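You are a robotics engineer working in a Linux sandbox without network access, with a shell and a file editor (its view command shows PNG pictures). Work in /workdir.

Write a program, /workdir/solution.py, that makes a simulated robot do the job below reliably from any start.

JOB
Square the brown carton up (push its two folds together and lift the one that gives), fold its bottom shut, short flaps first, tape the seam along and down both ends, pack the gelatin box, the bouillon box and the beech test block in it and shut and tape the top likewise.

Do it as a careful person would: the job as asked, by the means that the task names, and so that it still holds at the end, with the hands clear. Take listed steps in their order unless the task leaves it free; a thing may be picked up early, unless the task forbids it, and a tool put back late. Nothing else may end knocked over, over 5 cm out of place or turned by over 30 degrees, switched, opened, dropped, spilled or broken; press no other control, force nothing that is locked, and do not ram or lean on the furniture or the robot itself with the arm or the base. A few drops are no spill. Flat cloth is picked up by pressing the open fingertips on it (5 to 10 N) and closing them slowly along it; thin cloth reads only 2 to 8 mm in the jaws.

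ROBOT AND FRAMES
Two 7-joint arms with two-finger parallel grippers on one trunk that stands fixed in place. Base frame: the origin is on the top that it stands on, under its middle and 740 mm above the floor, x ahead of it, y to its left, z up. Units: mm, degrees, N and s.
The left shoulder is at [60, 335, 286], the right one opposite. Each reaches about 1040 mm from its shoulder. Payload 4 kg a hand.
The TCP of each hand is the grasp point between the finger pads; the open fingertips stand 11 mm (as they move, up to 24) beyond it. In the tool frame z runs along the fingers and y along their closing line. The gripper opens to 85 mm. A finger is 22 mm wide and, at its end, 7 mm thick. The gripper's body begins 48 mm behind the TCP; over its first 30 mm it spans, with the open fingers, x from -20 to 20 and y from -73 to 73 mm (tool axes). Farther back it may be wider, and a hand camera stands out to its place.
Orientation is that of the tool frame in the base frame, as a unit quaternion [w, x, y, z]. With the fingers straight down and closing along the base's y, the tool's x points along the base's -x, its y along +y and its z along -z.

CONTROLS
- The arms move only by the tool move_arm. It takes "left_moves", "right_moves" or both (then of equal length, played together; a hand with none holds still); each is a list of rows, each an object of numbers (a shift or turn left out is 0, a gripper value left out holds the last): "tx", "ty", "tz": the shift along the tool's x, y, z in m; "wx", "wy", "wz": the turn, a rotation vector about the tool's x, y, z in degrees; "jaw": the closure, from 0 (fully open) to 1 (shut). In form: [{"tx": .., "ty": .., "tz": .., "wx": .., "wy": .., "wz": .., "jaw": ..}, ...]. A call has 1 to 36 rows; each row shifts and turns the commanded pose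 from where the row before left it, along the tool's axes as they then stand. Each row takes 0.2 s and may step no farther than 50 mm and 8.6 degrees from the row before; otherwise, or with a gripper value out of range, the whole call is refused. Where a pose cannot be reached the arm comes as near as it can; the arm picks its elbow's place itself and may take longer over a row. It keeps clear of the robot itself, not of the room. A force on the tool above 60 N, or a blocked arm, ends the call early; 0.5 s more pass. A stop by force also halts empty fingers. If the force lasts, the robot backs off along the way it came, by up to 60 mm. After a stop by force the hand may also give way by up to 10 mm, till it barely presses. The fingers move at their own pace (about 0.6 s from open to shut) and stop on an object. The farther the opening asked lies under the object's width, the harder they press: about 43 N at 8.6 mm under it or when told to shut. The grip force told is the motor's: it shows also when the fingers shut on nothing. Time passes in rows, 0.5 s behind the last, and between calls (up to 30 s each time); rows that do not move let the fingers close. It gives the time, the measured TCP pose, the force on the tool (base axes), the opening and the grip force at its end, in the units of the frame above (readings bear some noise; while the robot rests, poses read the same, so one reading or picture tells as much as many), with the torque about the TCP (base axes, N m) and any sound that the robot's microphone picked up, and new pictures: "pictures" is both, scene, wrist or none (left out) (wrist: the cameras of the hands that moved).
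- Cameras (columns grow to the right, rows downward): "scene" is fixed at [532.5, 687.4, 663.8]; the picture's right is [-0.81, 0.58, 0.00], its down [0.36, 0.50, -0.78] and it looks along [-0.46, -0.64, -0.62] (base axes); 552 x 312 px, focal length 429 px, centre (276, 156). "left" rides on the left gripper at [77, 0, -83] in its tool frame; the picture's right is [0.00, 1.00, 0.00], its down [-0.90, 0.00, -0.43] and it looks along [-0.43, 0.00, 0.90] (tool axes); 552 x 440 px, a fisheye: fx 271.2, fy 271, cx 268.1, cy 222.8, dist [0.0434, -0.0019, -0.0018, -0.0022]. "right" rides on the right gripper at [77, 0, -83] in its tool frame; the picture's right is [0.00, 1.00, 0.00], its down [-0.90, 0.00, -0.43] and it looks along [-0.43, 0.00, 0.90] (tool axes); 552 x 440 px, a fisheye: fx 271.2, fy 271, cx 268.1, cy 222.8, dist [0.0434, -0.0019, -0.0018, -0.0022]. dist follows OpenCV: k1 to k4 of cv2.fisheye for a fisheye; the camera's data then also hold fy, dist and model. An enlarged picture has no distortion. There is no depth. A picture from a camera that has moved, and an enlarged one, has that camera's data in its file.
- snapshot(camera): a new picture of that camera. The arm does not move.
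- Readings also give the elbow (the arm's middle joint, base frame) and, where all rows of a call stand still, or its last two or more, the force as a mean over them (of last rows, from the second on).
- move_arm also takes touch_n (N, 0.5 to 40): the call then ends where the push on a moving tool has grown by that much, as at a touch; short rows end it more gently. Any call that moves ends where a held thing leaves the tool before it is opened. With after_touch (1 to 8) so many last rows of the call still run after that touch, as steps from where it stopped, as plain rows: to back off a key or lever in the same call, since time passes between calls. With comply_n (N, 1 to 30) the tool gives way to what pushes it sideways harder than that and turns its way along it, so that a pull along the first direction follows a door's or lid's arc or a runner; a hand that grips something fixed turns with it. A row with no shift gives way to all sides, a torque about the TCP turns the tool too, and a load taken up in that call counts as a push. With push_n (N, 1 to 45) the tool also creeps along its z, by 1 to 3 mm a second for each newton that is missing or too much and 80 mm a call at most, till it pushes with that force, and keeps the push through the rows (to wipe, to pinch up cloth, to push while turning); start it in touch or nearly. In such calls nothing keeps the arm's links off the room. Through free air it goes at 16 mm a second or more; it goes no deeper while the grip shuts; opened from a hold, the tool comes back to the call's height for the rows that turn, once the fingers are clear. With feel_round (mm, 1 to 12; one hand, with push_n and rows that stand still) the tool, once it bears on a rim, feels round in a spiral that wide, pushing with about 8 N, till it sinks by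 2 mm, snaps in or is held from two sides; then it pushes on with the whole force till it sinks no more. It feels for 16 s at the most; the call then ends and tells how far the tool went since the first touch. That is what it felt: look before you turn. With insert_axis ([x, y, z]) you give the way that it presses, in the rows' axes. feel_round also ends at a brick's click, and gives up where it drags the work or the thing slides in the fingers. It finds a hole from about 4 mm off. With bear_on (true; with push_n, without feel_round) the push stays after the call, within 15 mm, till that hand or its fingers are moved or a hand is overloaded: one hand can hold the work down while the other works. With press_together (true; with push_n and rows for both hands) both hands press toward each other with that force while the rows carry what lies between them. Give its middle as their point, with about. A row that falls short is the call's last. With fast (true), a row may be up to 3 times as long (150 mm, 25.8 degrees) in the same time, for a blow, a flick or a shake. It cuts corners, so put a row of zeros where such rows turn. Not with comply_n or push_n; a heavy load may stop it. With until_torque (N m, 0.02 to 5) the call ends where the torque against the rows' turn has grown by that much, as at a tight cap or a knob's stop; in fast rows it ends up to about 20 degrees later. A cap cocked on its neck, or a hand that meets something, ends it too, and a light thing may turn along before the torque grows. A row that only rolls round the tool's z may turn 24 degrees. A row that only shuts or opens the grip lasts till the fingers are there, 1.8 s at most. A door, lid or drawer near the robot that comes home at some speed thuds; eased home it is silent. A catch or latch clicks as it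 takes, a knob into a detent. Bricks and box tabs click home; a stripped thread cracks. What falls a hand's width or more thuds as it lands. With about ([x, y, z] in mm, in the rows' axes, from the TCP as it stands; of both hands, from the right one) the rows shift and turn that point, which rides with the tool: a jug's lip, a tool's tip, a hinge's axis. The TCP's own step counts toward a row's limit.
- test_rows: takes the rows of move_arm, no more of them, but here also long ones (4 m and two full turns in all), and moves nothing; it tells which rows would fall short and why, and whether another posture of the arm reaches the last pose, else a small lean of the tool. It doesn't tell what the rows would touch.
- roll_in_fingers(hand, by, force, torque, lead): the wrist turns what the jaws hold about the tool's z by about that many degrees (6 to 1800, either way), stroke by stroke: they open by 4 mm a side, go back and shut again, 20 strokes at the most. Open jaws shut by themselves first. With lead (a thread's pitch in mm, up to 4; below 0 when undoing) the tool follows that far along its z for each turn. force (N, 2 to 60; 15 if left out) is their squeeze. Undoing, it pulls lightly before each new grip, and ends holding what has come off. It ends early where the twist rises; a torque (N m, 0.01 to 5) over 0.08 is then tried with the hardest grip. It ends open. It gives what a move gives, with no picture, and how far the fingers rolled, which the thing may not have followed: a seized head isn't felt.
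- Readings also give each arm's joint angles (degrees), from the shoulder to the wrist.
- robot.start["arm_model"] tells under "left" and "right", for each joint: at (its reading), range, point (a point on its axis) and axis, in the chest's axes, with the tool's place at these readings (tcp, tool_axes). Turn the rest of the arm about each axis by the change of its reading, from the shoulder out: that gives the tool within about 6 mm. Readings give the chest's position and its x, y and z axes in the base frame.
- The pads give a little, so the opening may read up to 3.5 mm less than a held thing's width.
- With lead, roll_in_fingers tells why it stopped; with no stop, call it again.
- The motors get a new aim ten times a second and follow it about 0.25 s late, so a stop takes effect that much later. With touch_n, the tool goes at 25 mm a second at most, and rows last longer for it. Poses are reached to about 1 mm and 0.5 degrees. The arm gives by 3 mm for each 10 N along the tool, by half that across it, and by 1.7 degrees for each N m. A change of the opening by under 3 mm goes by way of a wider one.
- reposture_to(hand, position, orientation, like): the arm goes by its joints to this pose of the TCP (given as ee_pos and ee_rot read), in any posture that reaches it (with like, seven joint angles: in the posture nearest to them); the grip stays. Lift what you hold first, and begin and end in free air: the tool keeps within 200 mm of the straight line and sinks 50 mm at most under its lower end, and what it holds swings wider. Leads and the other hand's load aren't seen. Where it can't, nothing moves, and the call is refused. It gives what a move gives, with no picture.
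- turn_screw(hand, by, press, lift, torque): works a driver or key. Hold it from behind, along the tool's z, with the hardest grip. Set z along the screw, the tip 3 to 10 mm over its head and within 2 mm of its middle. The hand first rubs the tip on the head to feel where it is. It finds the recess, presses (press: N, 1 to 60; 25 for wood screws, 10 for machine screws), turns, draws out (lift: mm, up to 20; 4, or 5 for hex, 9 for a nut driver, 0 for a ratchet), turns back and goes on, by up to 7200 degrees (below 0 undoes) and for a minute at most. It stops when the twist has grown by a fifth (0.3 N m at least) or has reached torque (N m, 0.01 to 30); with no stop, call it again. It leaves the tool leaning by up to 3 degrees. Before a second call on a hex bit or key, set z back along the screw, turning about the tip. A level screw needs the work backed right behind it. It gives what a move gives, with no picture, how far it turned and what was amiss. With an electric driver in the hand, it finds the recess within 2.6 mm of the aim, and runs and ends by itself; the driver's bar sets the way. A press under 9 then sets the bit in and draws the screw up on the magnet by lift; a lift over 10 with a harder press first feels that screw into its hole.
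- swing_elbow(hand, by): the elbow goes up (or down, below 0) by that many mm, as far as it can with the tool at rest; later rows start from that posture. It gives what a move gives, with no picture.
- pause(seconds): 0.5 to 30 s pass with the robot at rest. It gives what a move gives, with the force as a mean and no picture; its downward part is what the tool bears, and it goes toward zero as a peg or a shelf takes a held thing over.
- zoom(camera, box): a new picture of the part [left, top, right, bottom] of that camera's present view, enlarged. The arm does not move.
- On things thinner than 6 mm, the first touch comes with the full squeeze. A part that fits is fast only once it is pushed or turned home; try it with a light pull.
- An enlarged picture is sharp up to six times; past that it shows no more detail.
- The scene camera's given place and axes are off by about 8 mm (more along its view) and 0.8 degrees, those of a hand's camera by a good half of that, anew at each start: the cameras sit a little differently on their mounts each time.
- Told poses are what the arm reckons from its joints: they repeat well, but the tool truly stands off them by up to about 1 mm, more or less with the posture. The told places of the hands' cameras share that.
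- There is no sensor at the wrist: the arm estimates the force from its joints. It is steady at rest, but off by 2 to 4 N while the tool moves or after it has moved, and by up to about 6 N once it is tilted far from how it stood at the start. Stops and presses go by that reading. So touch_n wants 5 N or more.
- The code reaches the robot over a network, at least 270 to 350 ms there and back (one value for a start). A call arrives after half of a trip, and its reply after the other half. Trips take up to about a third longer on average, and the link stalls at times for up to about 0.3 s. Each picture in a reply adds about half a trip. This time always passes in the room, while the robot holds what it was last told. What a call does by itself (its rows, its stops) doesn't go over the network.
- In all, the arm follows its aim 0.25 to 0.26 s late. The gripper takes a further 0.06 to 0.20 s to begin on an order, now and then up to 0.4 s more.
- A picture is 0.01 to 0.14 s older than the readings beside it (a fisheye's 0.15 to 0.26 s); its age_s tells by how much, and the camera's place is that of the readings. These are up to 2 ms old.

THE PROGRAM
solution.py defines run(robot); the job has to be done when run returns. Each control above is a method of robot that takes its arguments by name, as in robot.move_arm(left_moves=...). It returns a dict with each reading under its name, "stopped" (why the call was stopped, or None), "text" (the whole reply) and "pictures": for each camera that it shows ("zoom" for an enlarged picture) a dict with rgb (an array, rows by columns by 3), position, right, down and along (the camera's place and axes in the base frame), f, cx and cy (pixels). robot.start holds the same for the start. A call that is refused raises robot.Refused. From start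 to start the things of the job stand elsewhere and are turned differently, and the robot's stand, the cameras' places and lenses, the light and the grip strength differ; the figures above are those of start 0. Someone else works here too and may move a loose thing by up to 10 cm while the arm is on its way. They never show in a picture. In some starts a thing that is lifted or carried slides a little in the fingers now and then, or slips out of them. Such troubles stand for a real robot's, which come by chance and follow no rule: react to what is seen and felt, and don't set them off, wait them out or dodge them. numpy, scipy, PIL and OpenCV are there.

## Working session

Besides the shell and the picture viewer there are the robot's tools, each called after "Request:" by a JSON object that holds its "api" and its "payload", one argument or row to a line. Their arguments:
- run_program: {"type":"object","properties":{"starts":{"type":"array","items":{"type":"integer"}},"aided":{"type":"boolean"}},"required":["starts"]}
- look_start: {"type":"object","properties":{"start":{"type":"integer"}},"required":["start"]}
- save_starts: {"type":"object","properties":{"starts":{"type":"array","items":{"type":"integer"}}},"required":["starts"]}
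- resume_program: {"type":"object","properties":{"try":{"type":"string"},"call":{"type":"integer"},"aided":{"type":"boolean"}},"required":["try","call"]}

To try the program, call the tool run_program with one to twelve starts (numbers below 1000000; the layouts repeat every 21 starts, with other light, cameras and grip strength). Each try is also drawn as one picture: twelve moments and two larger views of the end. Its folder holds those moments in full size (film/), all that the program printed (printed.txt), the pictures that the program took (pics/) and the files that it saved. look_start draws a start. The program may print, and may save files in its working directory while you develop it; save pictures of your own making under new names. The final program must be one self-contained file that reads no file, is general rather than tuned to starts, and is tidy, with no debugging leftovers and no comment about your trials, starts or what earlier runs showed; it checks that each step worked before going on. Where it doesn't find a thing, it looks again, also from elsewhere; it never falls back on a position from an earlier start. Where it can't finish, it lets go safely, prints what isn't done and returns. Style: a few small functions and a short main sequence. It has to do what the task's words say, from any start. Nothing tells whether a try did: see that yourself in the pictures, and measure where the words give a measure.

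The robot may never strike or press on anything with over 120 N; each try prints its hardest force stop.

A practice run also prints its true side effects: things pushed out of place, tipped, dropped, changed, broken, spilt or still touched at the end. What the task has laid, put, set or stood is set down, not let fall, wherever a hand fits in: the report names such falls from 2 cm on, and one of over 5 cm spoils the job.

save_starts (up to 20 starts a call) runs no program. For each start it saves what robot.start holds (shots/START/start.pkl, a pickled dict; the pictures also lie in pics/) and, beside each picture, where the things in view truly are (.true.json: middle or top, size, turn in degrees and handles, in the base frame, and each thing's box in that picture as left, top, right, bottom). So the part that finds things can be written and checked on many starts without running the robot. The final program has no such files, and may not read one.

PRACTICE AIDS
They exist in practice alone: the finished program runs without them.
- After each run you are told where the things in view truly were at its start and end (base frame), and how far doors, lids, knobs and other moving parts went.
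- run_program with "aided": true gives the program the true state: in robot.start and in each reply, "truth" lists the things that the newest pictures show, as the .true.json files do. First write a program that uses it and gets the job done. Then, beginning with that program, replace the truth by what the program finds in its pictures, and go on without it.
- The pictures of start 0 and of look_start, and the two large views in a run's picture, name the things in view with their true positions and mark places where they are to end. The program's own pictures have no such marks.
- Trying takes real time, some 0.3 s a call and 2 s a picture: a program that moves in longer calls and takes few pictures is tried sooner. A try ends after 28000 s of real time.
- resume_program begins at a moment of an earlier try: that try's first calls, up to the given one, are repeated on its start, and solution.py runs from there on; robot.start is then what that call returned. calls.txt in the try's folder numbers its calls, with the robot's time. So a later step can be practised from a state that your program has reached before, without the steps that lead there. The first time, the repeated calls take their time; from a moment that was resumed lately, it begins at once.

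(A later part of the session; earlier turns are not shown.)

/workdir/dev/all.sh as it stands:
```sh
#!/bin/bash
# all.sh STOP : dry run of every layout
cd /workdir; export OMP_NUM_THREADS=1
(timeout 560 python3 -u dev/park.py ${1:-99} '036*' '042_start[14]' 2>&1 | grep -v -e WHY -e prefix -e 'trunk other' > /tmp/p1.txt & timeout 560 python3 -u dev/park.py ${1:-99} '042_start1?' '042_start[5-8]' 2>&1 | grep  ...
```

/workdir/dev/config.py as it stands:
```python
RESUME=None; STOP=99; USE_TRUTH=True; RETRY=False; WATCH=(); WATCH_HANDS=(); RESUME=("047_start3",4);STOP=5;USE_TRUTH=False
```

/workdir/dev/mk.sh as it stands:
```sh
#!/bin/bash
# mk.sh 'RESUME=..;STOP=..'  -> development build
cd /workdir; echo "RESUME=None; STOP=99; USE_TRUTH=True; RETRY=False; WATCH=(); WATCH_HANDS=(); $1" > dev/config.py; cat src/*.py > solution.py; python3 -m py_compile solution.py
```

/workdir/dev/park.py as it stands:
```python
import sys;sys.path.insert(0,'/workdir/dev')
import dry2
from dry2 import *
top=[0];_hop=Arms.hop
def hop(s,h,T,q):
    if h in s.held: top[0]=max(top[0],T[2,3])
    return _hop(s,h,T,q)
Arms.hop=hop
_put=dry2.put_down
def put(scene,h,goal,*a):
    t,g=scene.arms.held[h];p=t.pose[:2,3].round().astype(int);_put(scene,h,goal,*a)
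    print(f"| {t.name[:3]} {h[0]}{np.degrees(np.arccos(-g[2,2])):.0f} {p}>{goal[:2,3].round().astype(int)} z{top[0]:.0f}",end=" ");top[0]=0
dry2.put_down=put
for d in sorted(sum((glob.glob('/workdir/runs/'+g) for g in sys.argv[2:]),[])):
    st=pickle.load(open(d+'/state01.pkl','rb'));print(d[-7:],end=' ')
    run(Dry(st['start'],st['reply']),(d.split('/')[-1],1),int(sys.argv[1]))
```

```bash
cd /workdir; cat src/f_job.py
```

```text
# ---------------------------------------------------------------- picking and placing

OVER_FLAPS = 200


def from_above(T, height=110):
    return [shifted(T, height * Z), T]


def first(options, what):
    for option in options:
        return option
    raise Failed(f"no arm can reach {what}")


def carry(arms, h, A, B, height=110):
    """Down to A, up again, across, and down to B."""
    return from_above(A) + arms.swing(h, shifted(A, height * Z), shifted(B, height * Z)) + [B]


def pick_up(scene, thing, h, grip, width, way=from_above):
    """Takes a thing in a posture that suits the way that the hand is to go from the grip's pose."""
    arms = scene.arms
    path = scene.approach(thing, lambda: {h: way(thing.pose @ grip)})[h]
    arms.set_opening([h], min(85, width + 32))
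    if not arms.move({h: path[:2]}, step=10, touch_n=12):
        raise Failed(f"the fingers came down on something at the {thing.name}")
    if thing is scene.gun:
        arms.set_opening([h], 0)
    else:
        arms.close_gently(h, width)
    if not arms.grips(h) or not -6 < arms.opening(h) - width < 4:
        raise Failed(f"the fingers missed the {thing.name}")
    arms.held[h] = thing, grip
    arms.shift([h], 110 * Z, step=20)


def put_down(scene, h, goal, height=110):
    arms = scene.arms
    thing, grip = arms.held[h]
    arms.reach({h: from_above(goal @ grip, height)})
    if not arms.move({h: shifted(goal @ grip, 22 * Z)}, step=10, touch_n=12):
        arms.move({h: shifted(goal @ grip, height * Z)}, step=20)
        raise Failed(f"the {thing.name} came down on something")
    arms.move({h: shifted(goal @ grip, -6 * Z)}, step=3, touch_n=7)
    thing.pose = goal
    del arms.held[h]
    arms.set_opening([h], arms.opening(h) + 8)
    arms.shift([h], height * Z, step=20)


def item_grips(arms, item, T, leans, depth, keep_out=()):
    """The hands and grips with which the item can be taken where it lies at T."""
    boxes = [*keep_out, *(thing.box() for thing in arms.standing() if thing is not item)]
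    for lean, h, out in itertools.product(leans, HANDS[::1 if T[1, 3] > 0 else -1], (X, -X)):
        grip = pose((item.size[2] + 20 - depth) * Z, leaning(out, lean))
        hand = carried(T @ grip, hand_balls(item.size[1] + 12))
        if all(box_gap(hand, *box) > -3 for box in boxes) and arms.can(h, from_above(T @ grip)):
            yield h, grip


def work_zone(scene):
    """Boxes round the parts of the bench that the carton and the hands will sweep."""
    reach, site = np.array([245, 315])[::SIDE[scene.gun_hand]], pose(scene.site[:3, 3])
    zone = [spanning(site, [-75, -reach[0], 0], [75, reach[1], 0]), spanning(scene.site, [-135, -135, 0], [135, 135, 0])]
    if scene.carton.stance == "lying":
        zone += [(between(scene.carton.pose, scene.flat_place, share), scene.carton.bounds()[1] + 15)
                 for share in np.linspace(0, 1, 5)]
    return zone


def in_the_way(item, T, zone, margin=0):
    return any(within(carried(T, item.shape), box, margin).any() for box in zone)


def parking_places(scene, item):
    """Free places for the item, those nearest to the site first."""
    zone = work_zone(scene) + [(T, half + 25) for T, half in (t.box() for t in scene.arms.standing() if t is not item)]
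    spots = GRID[::2, ::2][scene.open_bench[::2, ::2]]
    spots = spots[within(spots, scene.bench, -45) & ~np.any([within(spots, box, 25) for box in zone], 0)]
    for p in sorted(spots, key=lambda p: norm(p - scene.site[:3, 3]))[:500]:
        for T in (lying_at(*p[:2], yaw) for yaw in range(0, 360, 45)):
            if not in_the_way(item, T, zone, 5) and scene.arms.room(carried(T, item.balls())) > 10:
                yield T


def ways_to_pack(scene, item, T, carton_pose, room):
    """The hands, grips and slots that take the item from T into the carton, with the hand's camera over its middle."""
    open_carton = carton_pose @ pose(90 * Z), np.array([110, 121, 90]) + room / 2
    for h, grip in item_grips(scene.arms, item, T, (0, 10, -10), 14, [open_carton]):
        slot = shifted(item.slot, 7 * Z) @ lying_at(0, 0, 180 * (grip[0, 0] < 0))
        if scene.arms.can(h, carry(scene.arms, h, T @ grip, carton_pose @ slot @ grip, OVER_FLAPS), room):
            yield h, grip, slot


def set_aside(scene, item):
    """Takes an item to where it is out of the carton's way and can be packed from, unless it lies so."""
    arms = scene.arms
    if in_the_way(item, item.pose, work_zone(scene)) or not any(ways_to_pack(scene, item, item.pose, scene.site, 12)):
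        arms.rest(*HANDS)
        grips = list(item_grips(arms, item, item.pose, (0, 20, -20, 35), 20))
        goals = (goal for goal in parking_places(scene, item) if any(ways_to_pack(scene, item, goal, scene.site, 15)))
        h, grip, goal = first(((h, grip, goal) for goal in goals for h, grip in grips if arms.can(h, [goal @ grip], 18)
                               and arms.can(h, carry(arms, h, item.pose @ grip, goal @ grip))), f"a free place for the {item.name}")
        pick_up(scene, item, h, grip, item.size[1], lambda T: carry(arms, h, T, goal @ grip))
        put_down(scene, h, goal)
        scene.find(item, [scene.picture(h)])


def pack(scene, item):
    arms, carton = scene.arms, scene.carton
    arms.rest(*HANDS)
    if not any(ways_to_pack(scene, item, item.pose, carton.pose, 3)):
        set_aside(scene, item)
    h, grip, slot = first(ways_to_pack(scene, item, item.pose, carton.pose, 3), f"the {item.name}")
    pick_up(scene, item, h, grip, item.size[1], lambda T: carry(arms, h, T, carton.pose @ slot @ grip, OVER_FLAPS))
    scene.approach(carton, lambda: {h: from_above(carton.pose @ slot @ grip, OVER_FLAPS)})
    put_down(scene, h, carton.pose @ slot, OVER_FLAPS)
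    arms.things.remove(item)


# ---------------------------------------------------------------- setting the carton up

def drag_into_place(scene):
    """Slides the flat carton under the fingertips to where both hands reach its folds."""
    arms, carton = scene.arms, scene.carton

    def way(grip):
        return from_above(carton.pose @ grip, 170) + [between(carton.pose, scene.flat_place, k / 4) @ grip for k in (1, 2, 3, 4)]

    for _ in range(3):
        if near(carton.pose, scene.flat_place, 14, 4):
            return
        arms.rest(*HANDS)
        grips = [pose([x, 0, 14], leaning(out, 0)) for x in (0, -60, 60) for out in (X, -X, Y, -Y)]
        h, grip = first(((h, grip) for grip in grips for h in HANDS if arms.can(h, way(grip))), "the flat carton")
        path = scene.approach(carton, lambda: {h: way(grip)})[h]
        arms.move({h: shifted(path[1], 18 * Z)})
        arms.move({h: path[1]}, step=4)
        arms.move({h: path[2:]}, step=10, angle=3)
        arms.shift([h], 100 * Z)
        carton.pose = scene.flat_place
        scene.look_at_carton()
    raise Failed("the flat carton does not follow the fingers")


def against(point, out, lean, depth, forward):
    """Shut fingers whose flank touches point from the side out, depth above their tips, the wrist tipped ahead."""
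    ahead = unit(X - out * out[0])
    R = leaning(out, lean)
    R = axes(R[:, 2] * cos(forward) - ahead * sin(forward), R[:, 0])
    return pose(point - R @ [-11, 0, 22 - depth], R)


def at_low_fold(carton, angle, push):
    """The hand that backs the fold which stays on the bench, while the walls stand at this angle."""
    e, late = carton.pose[:3, 0], max(0, angle - 50)
    return against(carton.low_fold() + (push - BOARD * sin(angle)) * e + (5 + late / 5) * Z, -e, 0.7 * late, 0, 32 + late / 4)


def at_high_fold(carton, angle, push=0):
    """The hand on the fold that gives: under it with the fingers' flank, and past upright with their tips."""
    e = carton.pose[:3, 0]
    foot = carton.low_fold() + (LENGTH - push) * e + BOARD * Z
    along, normal = cos(angle) * e + sin(angle) * Z, sin(angle) * e - cos(angle) * Z
    lean, depth = np.interp(angle, [0, 40], [0, 10]), np.interp(angle, [2, 20, 45], [0.4, 8, 14])
    T = against(foot + WIDTH * along + BOARD * normal, e, lean, depth, 32)
    return T if angle < 90 else touching(foot + (WIDTH - 18) * along + BOARD * normal, T[:3, :3], -normal)


def fold_hands(carton):
    """The hand for the fold that gives, and the hand for the other fold."""
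    return HANDS[::1 if carton.pose[1, 0] > 0 else -1]


def push_open(scene):
    """Pushes the two folds together and lifts the one that gives."""
    arms, carton = scene.arms, scene.carton
    if carton.form[0] > 18:
        return
    drag_into_place(scene)
    (lifter, stopper), low, high = fold_hands(carton), partial(at_low_fold, carton), partial(at_high_fold, carton)
    arms.set_opening(HANDS, 0)
    paths = scene.approach(carton, lambda: {stopper: from_above(low(2, -15), 90) + [low(55, 0), low(88, 0)],
                                            lifter: from_above(high(2, -15), 90) + [high(55), high(88)]})
    arms.move({h: path[:2] for h, path in paths.items()}, step=20)
    arms.move({stopper: low(2, 12), lifter: high(2, 14)}, step=3)
    arms.move({lifter: [high(10, 13), high(20, 11)]}, step=3)
    sweep = [(a, np.interp(a, [20, 55], [3, 0])) for a in np.r_[20:88:16j]] + [(a, 0) for a in np.r_[80:22:9j]] + [(22, -15)]
    arms.move({stopper: [low(*place) for place in sweep], lifter: [high(*place) for place in sweep]}, step=14)
    arms.shift(HANDS, 90 * Z)
    carton.open_to(33)
    scene.look_at_carton()
    if carton.form[0] <= 18:
        raise Failed("the fold did not give")


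def pinning(carton, swing, lean):
    """The path on which the fingertips pin a lower flap to the bench. They come from ahead, or from swing further round."""
    e, ahead = carton.pose[:3, 0], carton.pose[:3, 1] * np.sign(carton.pose[0, 1])
    R = leaning(e * sin(swing) - ahead * cos(swing), -lean)
    T = touching(carton.low_fold() + 98 * e + np.copysign(110, cos(swing)) * ahead + BOARD * Z, R, -Z)
    return [shifted(T, 8 * Z - 50 * R[:, 2]), shifted(T, 8 * Z)] + 3 * [shifted(T, -7 * Z)]


def square_up(scene):
    """Pins a flap to the bench and takes the walls past upright, as they spring back."""
    arms, carton = scene.arms, scene.carton
    if carton.form[0] > 72:
        return
    (lifter, pinner), high = fold_hands(carton), partial(at_high_fold, carton)
    arms.set_opening(HANDS, 0)
    way = first((way for way in ((0, 55), (152, 65), (160, 65)) if arms.can(pinner, pinning(carton, *way), 0)), "a flap to pin")
    paths = scene.approach(carton, lambda: {pinner: pinning(carton, *way),
                                            lifter: from_above(high(carton.form[0] - 6, -15), 90) + [high(55), high(88), high(135)]})
    arms.move({h: path[:2] for h, path in paths.items()}, step=20)
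    arms.move({pinner: paths[pinner][2]}, step=3)
    arms.move({lifter: [high(a) for a in np.linspace(carton.form[0] - 6, 127, 20)]})
    arms.move({lifter: [high(a) for a in range(129, 144, 2)]}, touch_n=10)
    arms.move({lifter: [high(a) for a in np.linspace(128, 70, 9)] + [high(70, -20)]})
    arms.move({lifter: shifted(arms.aim[lifter], 60 * Z), pinner: paths[pinner][1]}, step=12)
    arms.move({pinner: paths[pinner][0]})
    carton.open_to(80)
    scene.look_at_carton()
    if carton.form[0] <= 72:
        raise Failed("the carton does not stay open")


def roll_over(scene, grasp, half, start, end, goal, stance):
    """Holds the carton between both hands at grasp, rolls it about the line between them and sets it down at goal.

    start and end tell where the hands' cameras point: 0 is ahead, 90 up and 180 back.
    """
    arms, carton = scene.arms, scene.carton

    def hand(h, angle, gap):
        out, camera, lean = SIDE[h] * Y, X * cos(angle) + Z * sin(angle), 15 * cos(angle)
        R = axes(-out * cos(lean) - camera * sin(lean), camera)
        return pose(out * (half + gap + 11 * abs(sin(lean))) - 22.5 * R[:, 2], R)

    def plan():
        point, yaw = carried(carton.pose, grasp[None])[0], (bearing(carton.pose[:3, 0]) + 45) % 90 - 45
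        frame = pose(point, turn(Z, yaw))
        corners = carried(inv(frame) @ carton.pose, carton.solids(carton.form).reshape(-1, 3))
        paths = {h: [frame @ hand(h, start, gap) for gap in (45, 10, -8)] for h in HANDS}
        for share in np.linspace(0, 1, abs(end - start) // 6):
            low = (corners @ turn(Y, (start - end) * share).T).min(0)
            x, y, _ = point + (goal - point) * share
            x = max(x + 55 * sin(180 * share ** 0.8), 92 - low[0])
            frame = pose([x, y, 12 - low[2]], turn(Z, yaw * (1 - share)))
            for h in HANDS:
                paths[h].append(frame @ hand(h, start + (end - start) * share, -8))
        return paths

    arms.set_opening(HANDS, 25)
    paths = scene.approach(carton, plan)
    arms.move({h: path[:2] for h, path in paths.items()})
    arms.move({h: path[2] for h, path in paths.items()}, step=4)
    if (arms.give("left") - arms.give("right"))[1] < 6:
        raise Failed("the hands do not feel the carton between them")
    arms.move({h: path[3:] for h, path in paths.items()}, step=12)
    arms.shift(HANDS, -16 * Z, step=3, touch_n=7)
    arms.move({h: shifted(arms.aim[h], 55 * SIDE[h] * Y) for h in HANDS}, step=6)
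    centre = turn(Y, start - end) @ (carton.box()[0][:3, 3] - carried(carton.pose, grasp[None])[0]) + goal
    carton.pose = lying_at(*centre[:2], 90 * round(bearing(carton.pose[:3, 0]) / 90))
    carton.stance, carton.form = stance, np.array([90.0, 0, 0])
    scene.look_at_carton()
    if abs(carton.form[2]) > 35:
        raise Failed("the carton does not stand with its open flaps up")


def stand_on_its_top(scene):
    angles, x = ((0, 90), 222) if scene.carton.pose[0, 1] < 0 else ((90, 0), 250)
    roll_over(scene, np.array([0, 22, 102]), LENGTH / 2 + BOARD, *angles, x * X, "inverted")


def turn_upright(scene):
    half = LENGTH / 2 if abs(scene.site[1, 0]) > 0.5 else WIDTH / 2
    roll_over(scene, 98 * Z, half + BOARD, 180, 0, scene.site[:3, 3], "upright")


def turn_for_taping(scene):
    """Takes the standing carton by a long flap and slides it round till its seam runs as the site does."""
    arms, carton = scene.arms, scene.carton

    def way(grip):
        return from_above(carton.pose @ grip, 70) + [
            shifted(between(carton.pose, scene.site, k / 10), 3 * (k < 10) * Z) @ grip for k in range(1, 11)]

    for _ in range(3):
        if apart(carton.pose, scene.site)[1] > 110:
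            carton.pose = carton.pose @ lying_at(0, 0, 180)
        if near(carton.pose, scene.site, 12, 5):
            return
        h = OTHER[scene.gun_hand]
        arms.rest(scene.gun_hand)
        arms.set_opening([h], 45)
        grips = [pose([0, y, carton.rim + 63], leaning(out, 0)) for y in (-77, 77) for out in (X, -X)]
        grip = first((grip for grip in grips if arms.can(h, way(grip))), "the carton's flap")
        path = scene.approach(carton, lambda: {h: way(grip)})[h]
        arms.move({h: path[:2]}, step=20)
        arms.set_opening([h], 0)
        arms.move({h: path[2:]}, step=15, angle=5)
        arms.set_opening([h], 45)
        arms.shift([h], 70 * Z)
        carton.pose = scene.site
        scene.look_at_carton()
    raise Failed("the carton does not turn with the hand")


# ---------------------------------------------------------------- flaps and tape

def on_flaps(scene, kind, angles, inside=False):
    """Paths on which the fingertips of the two hands follow a pair of flaps through these angles."""
    carton, paths = scene.carton, {}
    axis, half, drop, radius, lean, thick = {"short": (X, LENGTH / 2, BOARD, 55, 12, 4),
                                             "long": (Y, WIDTH / 2, 0, 50, 20, 1)}[kind]
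    toward_gun_hand = np.sign((carton.pose[:3, :3] @ axis) @ [1, SIDE[scene.gun_hand], 0])
    for h, out in ((OTHER[scene.gun_hand], -toward_gun_hand * axis), (scene.gun_hand, toward_gun_hand * axis)):
        paths[h] = []
        for a in angles:
            along, normal = Z * cos(a) - out * sin(a), out * cos(a) + Z * sin(a)
            R = leaning(out, np.interp(a, [-30, 25, 100, 150], [0, lean, lean, 0]))
            point = half * out + (carton.rim - drop) * Z + radius * along + (0 if inside else thick) * normal
            paths[h].append(carton.pose @ touching(point, R, normal if inside else -normal))
    return paths


def bend_flaps(scene, kind, start, end, back):
    """Bends a pair of flaps from start to end and follows them back. Returns False if they jam on the way."""
    arms, inside = scene.arms, end < start

    def sweep(a, b):
        return on_flaps(scene, kind, np.linspace(a, b, int(abs(b - a) / 8) + 2), inside)

    arms.set_opening(HANDS, 25 if kind == "short" else 42)
    paths = scene.approach(scene.carton, lambda: {
        h: from_above(shifted(path[0], (0 if inside else 25) * path[0][:3, 0] * [1, 1, 0]), 70) + path
        for h, path in sweep(start, end).items()})
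    free = arms.move(paths, step=20, touch_n=18)
    if free:
        arms.move(sweep(end, back))
    arms.move({h: shifted(arms.aim[h], (scene.carton.rim + 130 - arms.aim[h][2, 3]) * Z) for h in HANDS}, step=20)
    return free


def spread_long_flaps(scene):
    if not bend_flaps(scene, "long", scene.carton.form[2] + 20, -80, -30):
        raise Failed("the long flaps do not bend outward")
    scene.carton.form[2] = -40
    scene.look_at_carton()


def fold_flaps(scene):
    """Overbends the short flaps so that they stay level, then creases the long ones over them."""
    carton = scene.carton
    if carton.form[2] > 15:
        spread_long_flaps(scene)
    bend_flaps(scene, "short", min(carton.form[1], 60) - 5, 168, 85)
    carton.form[1] = 90
    if not bend_flaps(scene, "long", carton.form[2] - 12, 91, 30):
        raise Failed("the long flaps jam on the short ones")
    carton.form[2] = 45
    scene.look_at_carton()


class Taping:
    """Poses and moves of the hand with the tape gun. Places are the roller's, from the middle of the seam."""

    END = LENGTH / 2 + BOARD + Gun.ROLLER_RADIUS
    DOWN, PUSH = -52, 8

    def __init__(self, scene, grip):
        self.arms, self.h, self.carton = scene.arms, scene.gun_hand, scene.carton
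        self.hold, self.offset = inv(Gun.ROLLER) @ grip, np.zeros(3)

    def seam(self):
        return self.carton.pose @ pose((self.carton.rim + 2.5) * Z + self.offset)

    def tool(self, x, z, tilt, force=0 * Z):
        """The aim at which the roller presses with that force, as the arm gives."""
        roller = self.seam() @ pose([x, 0, z], axes(Y, Z * sin(tilt) - X * cos(tilt)))
        T, force = roller @ self.hold, self.carton.pose[:3, :3] @ force
        lever = roller[:3, 3] - T[:3, 3]
        return shifted(T, 0.45 * force + 3e-5 * np.cross(np.cross(lever, force), lever))

    def outline(self):
        return [self.tool(*place) for place in (
            (-self.END - 14, 50, -22), (-self.END - 14, self.DOWN, -22), (-self.END, 12, -22), (-5, 12, -22),
            (0, 12, -22), (self.END, 12, 15), (self.END, self.DOWN, 15), (self.END, self.DOWN, -8), (self.END + 40, 20, 0))]

    def press(self, x, z, tilt, normal):
        """Rolls to a place, and corrects the carton's place by where the roller bears on it."""
        for _ in range(5):
            self.arms.move({self.h: self.tool(x, z, tilt, -self.PUSH * normal)}, step=5, angle=3)
            miss = normal @ ((inv(self.seam()) @ self.arms.at(self.h) @ inv(self.hold))[:3, 3] - [x, 0, z])
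            self.offset += miss * normal
            if abs(miss) < 1.5 + 2 * abs(normal[0]):
                return
        raise Failed("the roller does not bear on the carton")

    def start(self):
        """Up the first end and along the first half of the seam."""
        arms, h, top = self.arms, self.h, Gun.ROLLER_RADIUS
        arms.move({h: self.outline()[:2]}, step=15)
        arms.heard = ""
        for z in (self.DOWN, -8):
            self.press(-self.END, z, -22, -X)
        arms.move({h: [self.tool(-113, 6, -22), self.tool(-110, top - 1, -22)]}, step=3)
        for x in (-100, -55, -5):
            self.press(x, top, -22, Z)
        if "rip" not in arms.heard or "snap" in arms.heard:
            arms.shift([h], 80 * Z, step=10)
            raise Failed("the tape did not take on the carton")

    def finish(self):
        """Along the second half of the seam and down the other end, where tipping the gun back cuts the tape."""
        arms, h, top = self.arms, self.h, Gun.ROLLER_RADIUS
        for x, tilt in ((30, -18), (70, -2), (105, 15)):
            self.press(x, top, tilt, Z)
        corner = [self.tool(self.END - top + 15 * sin(a), 14 * cos(a), 15) for a in (0, 30, 60, 90)]
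        arms.move({h: corner + [self.tool(self.END + 2, -8, 15)]}, step=4)
        for z in (-10, self.DOWN):
            self.press(self.END, z, 15, X)
        for tilt in range(8, -17, -6):
            if "snap" not in arms.heard:
                blade = max(0, 13.8 * cos(tilt) - 24 * sin(tilt) - top)
                arms.move({h: self.tool(self.END + blade, self.DOWN, tilt, -self.PUSH * X)}, angle=3)
        arms.shift([h], 45 * self.carton.pose[:3, 0], step=8)
        arms.shift([h], 100 * Z)


def holding(carton, x, y, height, aside=1):
    """A hand whose fingertips press on the long flaps: square across the seam, or leant aside for the tape gun."""
    R = leaning(heading(-43 * aside), 24 + 15 * aside)
    return carton.pose @ touching(np.array([x, y, carton.rim + 2.5 + height]), R, -Z)


def seam_is_taped(carton, pictures):
    """Whether the seam looks more amber than the flaps beside it, nearly all along."""
    lines = carried(carton.pose, np.array([[[x, y, carton.rim + 3] for x in range(-95, 96, 5)] for y in (0, -55, 55)]))
    amber = np.array([p.sample(p.tint, lines) @ [1, -1] for p in pictures])
    return np.mean((amber[:, 0] - amber[:, 1:].max(1)).max(0) > 0.15) > 0.7


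def tape_seam(scene):
    """One hand holds the long flaps shut while the other draws the tape over them and down both ends."""
    arms, carton, gun = scene.arms, scene.carton, scene.gun
    h, holder = scene.gun_hand, OTHER[scene.gun_hand]
    arms.rest(*HANDS)
    grips = [pose([x, 0, 31], leaning(X, -lean)) for lean, x in ((45, 28), (45, 8), (52, -10), (58, -24), (68, -24), (25, 28))]
    grip = first((grip for grip in grips if arms.can(h, from_above(gun.pose @ grip))
                  and arms.can(h, Taping(scene, grip).outline())), "the tape gun")
    pick_up(scene, gun, h, grip, 22)
    taping, ahead, beside = Taping(scene, grip), (62, 0, -16), (15, -55, -5)
    postures = arms.best_postures({h: taping.outline(), holder: [holding(carton, *hold) for hold in 4 * [ahead] + 5 * [beside]]})
    holds = [(62, 0, 100, 0), (62, 0, 14, 0), (62, 0, 12), ahead]
    arms.move(scene.approach(carton, lambda: {holder: [holding(carton, *hold) for hold in holds]}, postures), step=6, angle=5)
    if not 2 < arms.give(holder)[2] < 13:
        raise Failed("the long flaps do not lie shut under the fingers")
    arms.reach({h: taping.outline()}, postures)
    taping.start()
    arms.shift([holder], 40 * Z, step=6)
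    arms.move({holder: [holding(carton, 50, -58, 35), holding(carton, 15, -55, 12)]}, step=15, opening=17)
    arms.move({holder: holding(carton, *beside)}, step=4)
    taping.finish()
    arms.move({holder: holding(carton, 15, -60, 60)}, step=10)
    arms.rest(holder)
    put_down(scene, h, gun.pose)
    carton.form[2] = 90
    if not seam_is_taped(carton, scene.look_at_carton()):
        carton.form[2] = 45
        raise Failed("no tape lies along the seam")
```

```bash
cd /workdir; cat src/g_main.py src/z_dev.py; cat dev/lg.sh
```

```text
# ---------------------------------------------------------------- the job

def steps(scene):
    yield "find the things", Scene.survey
    for item in scene.items:
        yield f"move the {item.name} out of the way", partial(set_aside, item=item)
    yield "bring the carton within reach", drag_into_place
    yield "push the carton open", push_open
    yield "square it up", square_up
    yield "stand it bottom up", stand_on_its_top
    yield "turn it for taping", turn_for_taping
    yield "fold the bottom shut", fold_flaps
    yield "tape the bottom", tape_seam
    yield "turn the carton over", turn_upright
    yield "open the top wide", spread_long_flaps
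    for item in scene.items:
        yield f"pack the {item.name}", partial(pack, item=item)
    yield "fold the top shut", fold_flaps
    yield "tape the top", tape_seam


def let_go(scene):
    """Draws empty hands back, returns what a hand holds to where it took it, and rests the arms."""
    arms = scene.arms
    for h in HANDS:
        if h not in arms.held:
            if arms.reply[h + "_finger_force"] > 2.5:
                arms.set_opening([h], min(85, arms.opening(h) + 12))
            with suppress(Failed):
                arms.shift([h], -70 * arms.aim[h][:3, 2], step=10)
    arms.rest(*HANDS)
    for h, (thing, _) in list(arms.held.items()):
        put_down(scene, h, thing.pose)
    arms.rest(*HANDS)


def attempt(scene, step, tries=4):
    """Does a step. After a mishap it lets go, looks where everything is, and begins the step anew."""
    for _ in range(tries - 1):
        try:
            return step(scene)
        except (Failed, scene.robot.Refused) as mishap:
            print(f"Trying again: {mishap}.")
            let_go(scene)
            if scene.site is not None:
                scene.find_all([picture for h in HANDS for picture in scene.look_round(h)])
    return step(scene)


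def run(robot):
    scene = Scene(robot)
    to_do = list(steps(scene))
    try:
        while to_do:
            attempt(scene, to_do[0][1])
            del to_do[0]
    except (Failed, robot.Refused) as mishap:
        print(f"Gave up: {mishap}. Not done: {'; '.join(name for name, _ in to_do)}.")
    with suppress(Failed, robot.Refused):
        let_go(scene)
# ---- development wrapper (never part of the final file)
import pickle, time, glob, traceback, sys
np.set_printoptions(precision=1, suppress=True, linewidth=190)
exec(open('/workdir/dev/config.py').read())
class Spy:
    def __init__(s, robot):
        s.r, s.start, s.n, s.truth, s.fresh, s.Refused = robot, robot.start, 0, {}, set(), robot.Refused
        s.dry = robot.__class__.__name__ == 'Dry'
        s.log = open('/tmp/log.txt' if s.dry else 'log.txt', 'w', buffering=1)
    def say(s, *a): print(*a, file=s.log)
    def move_arm(s, **kw):
        s.n += 1; r = s.r.move_arm(**kw)
        extra = [l[:90] for l in r['text'].split('\n') if l and not l.startswith(('left_', 'right_', 'chest', 'clock', 'pictures')) and 'joints allow' not in l]
        s.say(f"  #{s.n} t={r['clock']:.0f}", *[f"{h[0]}{np.array(r[h+'_ee_pos'])} F{np.round(r[h+'_ft_force']).astype(int)} w={r[h+'_grip_width']}/{r[h+'_finger_force']:.0f}" for h in HANDS if h + '_moves' in kw], *extra)
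        if not s.dry and WATCH and any(f.name in WATCH for f in traceback.extract_stack()):
            cam = s.r.start['pictures'].get('scene') or s.__dict__.setdefault('cam', None) or s.r.snapshot(camera='scene')['pictures']['scene']; s.cam = cam
            d = s.focus() - cam['position']; u, v = (cam['f'] * (d @ cam[k]) / (d @ cam['along']) + cam[c] for k, c in (('right', 'cx'), ('down', 'cy')))
            u, v = np.clip(u, 50, 500), np.clip(v, 36, 275); s.r.zoom(camera='scene', box=[int(u - 48), int(v - 34), int(u + 48), int(v + 34)])
            for h in WATCH_HANDS: s.r.snapshot(camera=h)
        return r
    def reposture_to(s, **kw):
        try: r = s.r.reposture_to(**kw)
        except s.Refused as e: s.say('  REFUSED', kw['hand'], np.round(kw['position']), np.round(kw['like']), e); raise
        s.n += 1; h = kw['hand']; q = np.array(r[h + '_joint angles'])
        s.say(f"  #{s.n} t={r['clock']:.0f} hop {h[0]}{np.round(r[h+'_ee_pos']).astype(int)} q={q.round().astype(int)} off={np.abs(q-kw['like']).max():.0f}", r['stopped'] or '')
        return r
    def snapshot(s, camera):
        s.n += 1; r = s.r.snapshot(camera=camera)
        for t in r.get('truth') or []: s.truth[t['name'].replace('brown carton', 'c').strip()] = dict(t, n=s.n)
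        return r
def true_state(spy, thing, since):
    t = {k: v for k, v in spy.truth.items() if v['n'] >= since}
    if isinstance(thing, Item) and thing.name in t:
        v = t[thing.name]; yaw = v['yaw'] + 90 * (thing.size[0] < thing.size[1])
        if thing.pose is not None: yaw += 180 * (heading(yaw) @ thing.pose[:3, 0] < 0)
        return lying_at(*v['centre'][:2], yaw), thing.form
    if isinstance(thing, Gun) and 'red tape gun' in t:
        v = t['red tape gun']; return lying_at(*v['centre'][:2], v['yaw']) @ pose([-89.2, -18.4, 0]), thing.form
    if isinstance(thing, Carton) and 'c' in t:
        A = spy.truth; v = t['c']; c = np.array(v['centre'], float)
        walls = sorted([(A[k]['n'], 180 - A[k]['now'] if 'back' in k else A[k]['now']) for k in A if k.endswith('wall')])
        a = walls[-1][1] if walls else thing.form[0]
        if thing.stance == 'lying': return lying_at(*c[:2], v['yaw']) @ pose(75 * cos(a) * X), np.array([a, 0, 0])
        end = 'top' if thing.stance == 'upright' else 'bottom'; sg = 1 if end == 'top' else -1
        flaps = [np.mean([A[k]['now'] for k in (f'c {w} {end} flap' for w in ws) if k in t] or [thing.form[i + 1]]) for i, ws in enumerate((('left', 'right'), ('front', 'back')))]
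        T = lying_at(*c[:2], v['yaw']); sg = np.sign((inv(T) @ thing.pose)[1, 3])
        T = T @ pose([75 * cos(a), sg * (75 * sin(a) + 2), 0])
        return T @ lying_at(0, 0, 180 * (T[:3, 0] @ thing.pose[:3, 0] < 0)), np.array([a if sg > 0 else 180 - a, *flaps])
class DevScene(Scene):
    def picture(s, h):
        if s.robot.dry: return None
        shot = s.robot.snapshot(camera=h)['pictures'][h]; balls = np.vstack([TRUNK, *map(s.arms.balls, HANDS)])
        p = Picture(shot, balls).correct(*s.calibration[h]); p.n = s.robot.n
        pickle.dump((h, {k: v for k, v in shot.items()}, balls), open(f'shot{p.n:03d}.pkl', 'wb'))
        return p
    def recognise(s, thing, pictures):
        if s.robot.dry: return True
        before = thing.pose, thing.form.copy(); t0 = time.process_time()
        ok = Scene.recognise(s, thing, pictures); seen = thing.pose, thing.form
        if before[0] is not None: thing.pose, thing.form = before
        true = true_state(s.robot, thing, min(p.n for p in pictures)); thing.pose, thing.form = seen
        msg = f"see {thing.name} {[p.n for p in pictures]} ok={ok} q={np.round(s.quality,2).tolist()} {time.process_time()-t0:.1f}s"
        if ok: msg += f" at {thing.pose[:2,3]} {bearing(thing.pose[:3,0]):.1f} {thing.form}"
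        if true and ok: D = inv(true[0]) @ thing.pose; msg += f" ERR {D[:2,3]} {bearing(D[:3,0]):.1f} true form {true[1]}"
        s.robot.say(msg)
        s.cases.append(dict(name=thing.name, stance=getattr(thing, 'stance', None), before=before, true=true, shots=[p.n for p in pictures], step=s.step))
        if USE_TRUTH and true: thing.pose, thing.form = true; return True
        if USE_TRUTH and before[0] is not None: thing.pose, thing.form = before; return True
        return ok
_let_go = let_go
def let_go(scene):
    scene.robot.say('MISHAP', repr(sys.exc_info()[1])); _let_go(scene)
def state_of(scene):
    a = scene.arms
    return dict(n=scene.robot.n, reply={k: v for k, v in a.reply.items() if k not in ('pictures', 'truth')}, aim=a.aim, furniture=a.furniture, truth=scene.robot.truth,
                things=[(t.pose, t.form, getattr(t, 'stance', None), t in a.things) for t in [scene.carton, scene.gun, *scene.items]],
                start={k: v for k, v in scene.robot.start.items() if k not in ('pictures', 'truth')},
                scene={k: getattr(scene, k) for k in ('calibration', 'bench', 'open_bench', 'site', 'gun_hand')})
def restore(spy, st):
    spy.start, spy.n, spy.truth = st['start'], st['n'], st['truth']; scene = DevScene(spy); a = scene.arms
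    a.reply, a.aim, a.furniture = st['reply'], dict(st['aim']), st['furniture']; scene.__dict__.update(st['scene'])
    for t, (T, form, stance, there) in zip(list(a.things), st['things']):
        t.pose, t.form = T, form
        if stance: t.stance = stance
        if not there: a.things.remove(t)
    scene.flat_place = lying_at(215, 0, 90) if scene.gun_hand == 'left' else lying_at(238, 0, -90)
    return scene
def run(robot, resume=None, stop=None):
    resume, stop = resume or RESUME, stop or STOP
    spy = Spy(robot); k0 = 0; t0 = time.time()
    if resume:
        k0 = resume[1]; scene = restore(spy, pickle.load(open(glob.glob(f'/workdir/runs/{resume[0]}')[0] + f'/state{k0:02d}.pkl', 'rb')))
    else: scene = DevScene(spy)
    scene.cases = []; spy.focus = lambda: next(((scene.arms.at(h) @ inv(g) @ (Gun.ROLLER if t is scene.gun else np.eye(4)))[:3, 3] for h, (t, g) in scene.arms.held.items()), scene.carton.box()[0][:3, 3])
    for k, (name, step) in enumerate([*steps(scene), ('end', None)]):
        if k < k0: continue
        if not spy.dry: pickle.dump(state_of(scene), open(f'state{k:02d}.pkl', 'wb'))
        if k >= stop or not step: break
        scene.step = k; spy.say(f"STEP {k} {name}: call {spy.n} clock {scene.arms.reply['clock']:.0f} real {time.time()-t0:.0f}")
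        try: attempt(scene, step, 1 if spy.dry else RETRY or 1)
        except Exception as e:
            spy.say(traceback.format_exc(limit=-4)); print('FAILED', k, name, repr(e)[:200]); break
        finally:
            if not spy.dry: pickle.dump(scene.cases, open('cases.pkl', 'wb'))
    print('reached', k, 'call', spy.n, 'clock', round(scene.arms.reply['clock']), 'real', round(time.time() - t0))
#!/bin/bash
# lg.sh RUN [from-step] : compact log
d=$(ls -d /workdir/runs/$1* | tail -1); sed -n "/STEP ${2:-}/,\$p" $d/log.txt | grep -v ' hop .*off=[0-9] $' | grep -vE '^ +(File|try:|~|\^|raise|return)|^Traceback|^$' | sed -E 's/stopped in row ([0-9]+) \((.)[a-z]* hand\): the force on the tool changed.*/TOUCH \2\1/; s/true form/true/; s/ +/ /g; s/\[ /[/g; s/ \]/]/g; s/ok=True //; s/ [0-9.]+s at/ at/' | cut -c1-190
```

```bash
cd /workdir; bash dev/mk.sh 'USE_TRUTH=False;RETRY=2'; bash dev/all.sh
```

```text
_start0 | gel l0 [58 -194]>[16 -160] | bou r35 [163 -244]>[256 -368] | bee l20 [262 -198]>[-48 -208] | tap l45 z432 | gel l0 [16 -160] z281 | bou r10 [256 -368] z281 | bee l0 [-48 -208] z291 | tap l45 z366 reached 18 call 353 clock 953 real 30
start12 | gel l0 [84 -158]>[416 -96] | bou r0 [301 -28]>[416 -16] | bee l35 [194 -124]>[32 -176] | tap l45 z432 | gel r0 [416 -96] z332 | bou r0 [416 -16] z295 | bee l10 [32 -176] z264 | tap l45 z583 reached 18 call 336 clock 924 real 41
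start14 | gel r0 [200 307]>[352 272] | bou r0 [179 178]>[32 128] | bee r20 [11 238]>[0 224] | tap r68 z544 | gel l0 [352 272]>[213 120] z295 | bou r0 [32 128]>[211 55] z290 | bee r20 [0 224]>[32 128] | bee r10 [32 128]>[283 88] z286 | tap r45 z506 reached 18 call 383 clock 1038 real 62
start16 | bou r35 [110 -173]>[256 -368] | bee l0 [254 -210]>[-64 -96] | tap l45 z432 | gel l0 [0 -208] z269 | bou r10 [256 -368] z267 | bee l0 [-64 -96] z259 | tap l45 z377 reached 18 call 333 clock 902 real 26
start19 | gel l0 [92 -200]>[416 -80] | bou l0 [175 42]>[16 -176] | bee l20 [331 -94]>[-64 -160] | tap l45 z515 | gel r0 [416 -80] z294 | bou l10 [16 -176] z264 | bee l0 [-64 -160] z271 | tap l45 z470 reached 18 call 354 clock 972 real 36
_start2 | gel l0 [316 239]>[352 272] | bou r0 [60 139]>[32 176] | bee l35 [118 230]>[240 368] | tap r68 z603 | gel l0 [352 272]>[213 120] z290 | bou r10 [32 176]>[211 55] z288 | bee r10 [240 368]>[283 88] z281 | tap r58 z446 reached 18 call 373 clock 1012 real 59
_start3 | gel r0 [280 -80]>[416 -96] | bou r20 [112 -178]>[16 -176] | bee l0 [322 48]>[400 0] | tap l45 z500 | gel r0 [416 -96] z286 | bou l10 [16 -176] z304 | bee r10 [400 0] z291 | tap l45 z439 reached 18 call 348 clock 938 real 38
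_start9 | gel l0 [69 -102]>[16 -128] | bou r20 [207 -64]>[256 -368] | bee l20 [209 -169]>[16 -224] | tap l45 z467 | gel l0 [16 -128] z280 | bou r10 [256 -368] z265 | bee l10 [16 -224] z306 | tap l45 z483 reached 18 call 353 clock 964 real 30
_start1 | gel l0 [8 -207]>[16 -160] | bou r20 [244 -247]>[256 -368] | bee l0 [166 -88]>[-80 -96] | tap l45 z447 | gel l0 [16 -160] z254 | bou r10 [256 -368] z290 | bee l0 [-80 -96] z281 | tap l45 z368 reached 18 call 349 clock 948 real 30
_start4 | gel l0 [106 -142]>[416 -96] | bou l0 [256 -90]>[16 -176] | bee l0 [348 48]>[400 0] | tap l45 z480 | gel r0 [416 -96] z332 | bou l10 [16 -176] z258 | bee r10 [400 0] z264 | tap l45 z452 reached 18 call 339 clock 939 real 32
start10 | gel l0 [100 -170]>[416 -96] | bou r0 [196 -2]>[416 -16] | bee l0 [302 76]>[16 -160] | tap l45 z499 | gel r0 [416 -96] z332 | bou r0 [416 -16] z303 | bee l10 [16 -160] z281 | tap l45 z453 reached 18 call 344 clock 942 real 36
start11 | bou l20 [127 -229]>[-48 -128] | bee l20 [216 -94]>[224 -368] | tap l45 z568 | gel l10 [-5 -224] z268 | bou l0 [-48 -128] z266 | bee l10 [224 -368] z293 | tap l45 z358 reached 18 call 336 clock 932 real 29
start13 | gel l0 [82 -146]>[416 -96] | bou l0 [154 -77]>[16 -176] | bee l0 [344 4]>[400 0] | tap l45 z641 | gel r0 [416 -96] z309 | bou l10 [16 -176] z276 | bee r10 [400 0] z271 | tap l45 z422 reached 18 call 344 clock 941 real 41
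start15 | gel l0 [151 -93]>[16 -160] | bou r20 [252 -159]>[256 -368] | bee l20 [144 -243]>[-48 -208] | tap l45 z560 | gel l0 [16 -160] z281 | bou r10 [256 -368] z281 | bee l0 [-48 -208] z291 | tap l45 z358 reached 18 call 344 clock 937 real 30
start17 | gel l0 [98 -121]>[416 -96] | bou l0 [217 14]>[416 -16] | bee l0 [312 72]>[32 -176] | tap l45 z432 | gel r0 [416 -96] z310 | bou r0 [416 -16] z303 | bee l10 [32 -176] z278 | tap l45 z358 reached 18 call 340 clock 933 real 32
start18 | gel l0 [132 -175]>[416 -96] | bou r0 [278 -70]>[416 -16] | bee l0 [132 -54]>[16 -160] | tap l45 z432 | gel r0 [416 -96] z294 | bou r0 [416 -16] z345 | bee l10 [16 -160] z281 | tap l45 z455 reached 18 call 338 clock 924 real 36
_start5 | gel l0 [93 -117]>[416 -96] | bou l0 [332 -12]>[16 -176] | bee r20 [222 10]>[-160 80] | tap l45 z627 | gel r0 [416 -96] z263 | bou l10 [16 -176] z276 | bee r0 [-160 80] z270 | tap l45 z359 reached 18 call 347 clock 970 real 97
_start6 | gel l0 [50 -136]>[16 -160] | bou r35 [191 -244]>[256 -368] | bee l0 [162 -70]>[-48 -208] | tap l45 z432 | gel l0 [16 -160] z281 | bou r10 [256 -368] z279 | bee l0 [-48 -208] z269 | tap l45 z497 reached 18 call 351 clock 969 real 30
_start7 | gel l0 [80 -136]>[416 -96] | bou l0 [188 42]>[416 -16] | bee l0 [326 56]>[32 -176] | tap l45 z500 | gel r0 [416 -96] z291 | bou r0 [416 -16] z260 | bee l10 [32 -176] z278 | tap l45 z358 reached 18 call 352 clock 958 real 31
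_start8 | gel l0 [130 -168]>[416 -96] | bou l0 [168 10]>[416 -16] | bee l0 [232 -69]>[32 -176] | tap l45 z432 | gel r0 [416 -96] z262 | bou r0 [416 -16] z303 | bee l10 [32 -176] z278 | tap l45 z358 reached 18 call 341 clock 932 real 33
```

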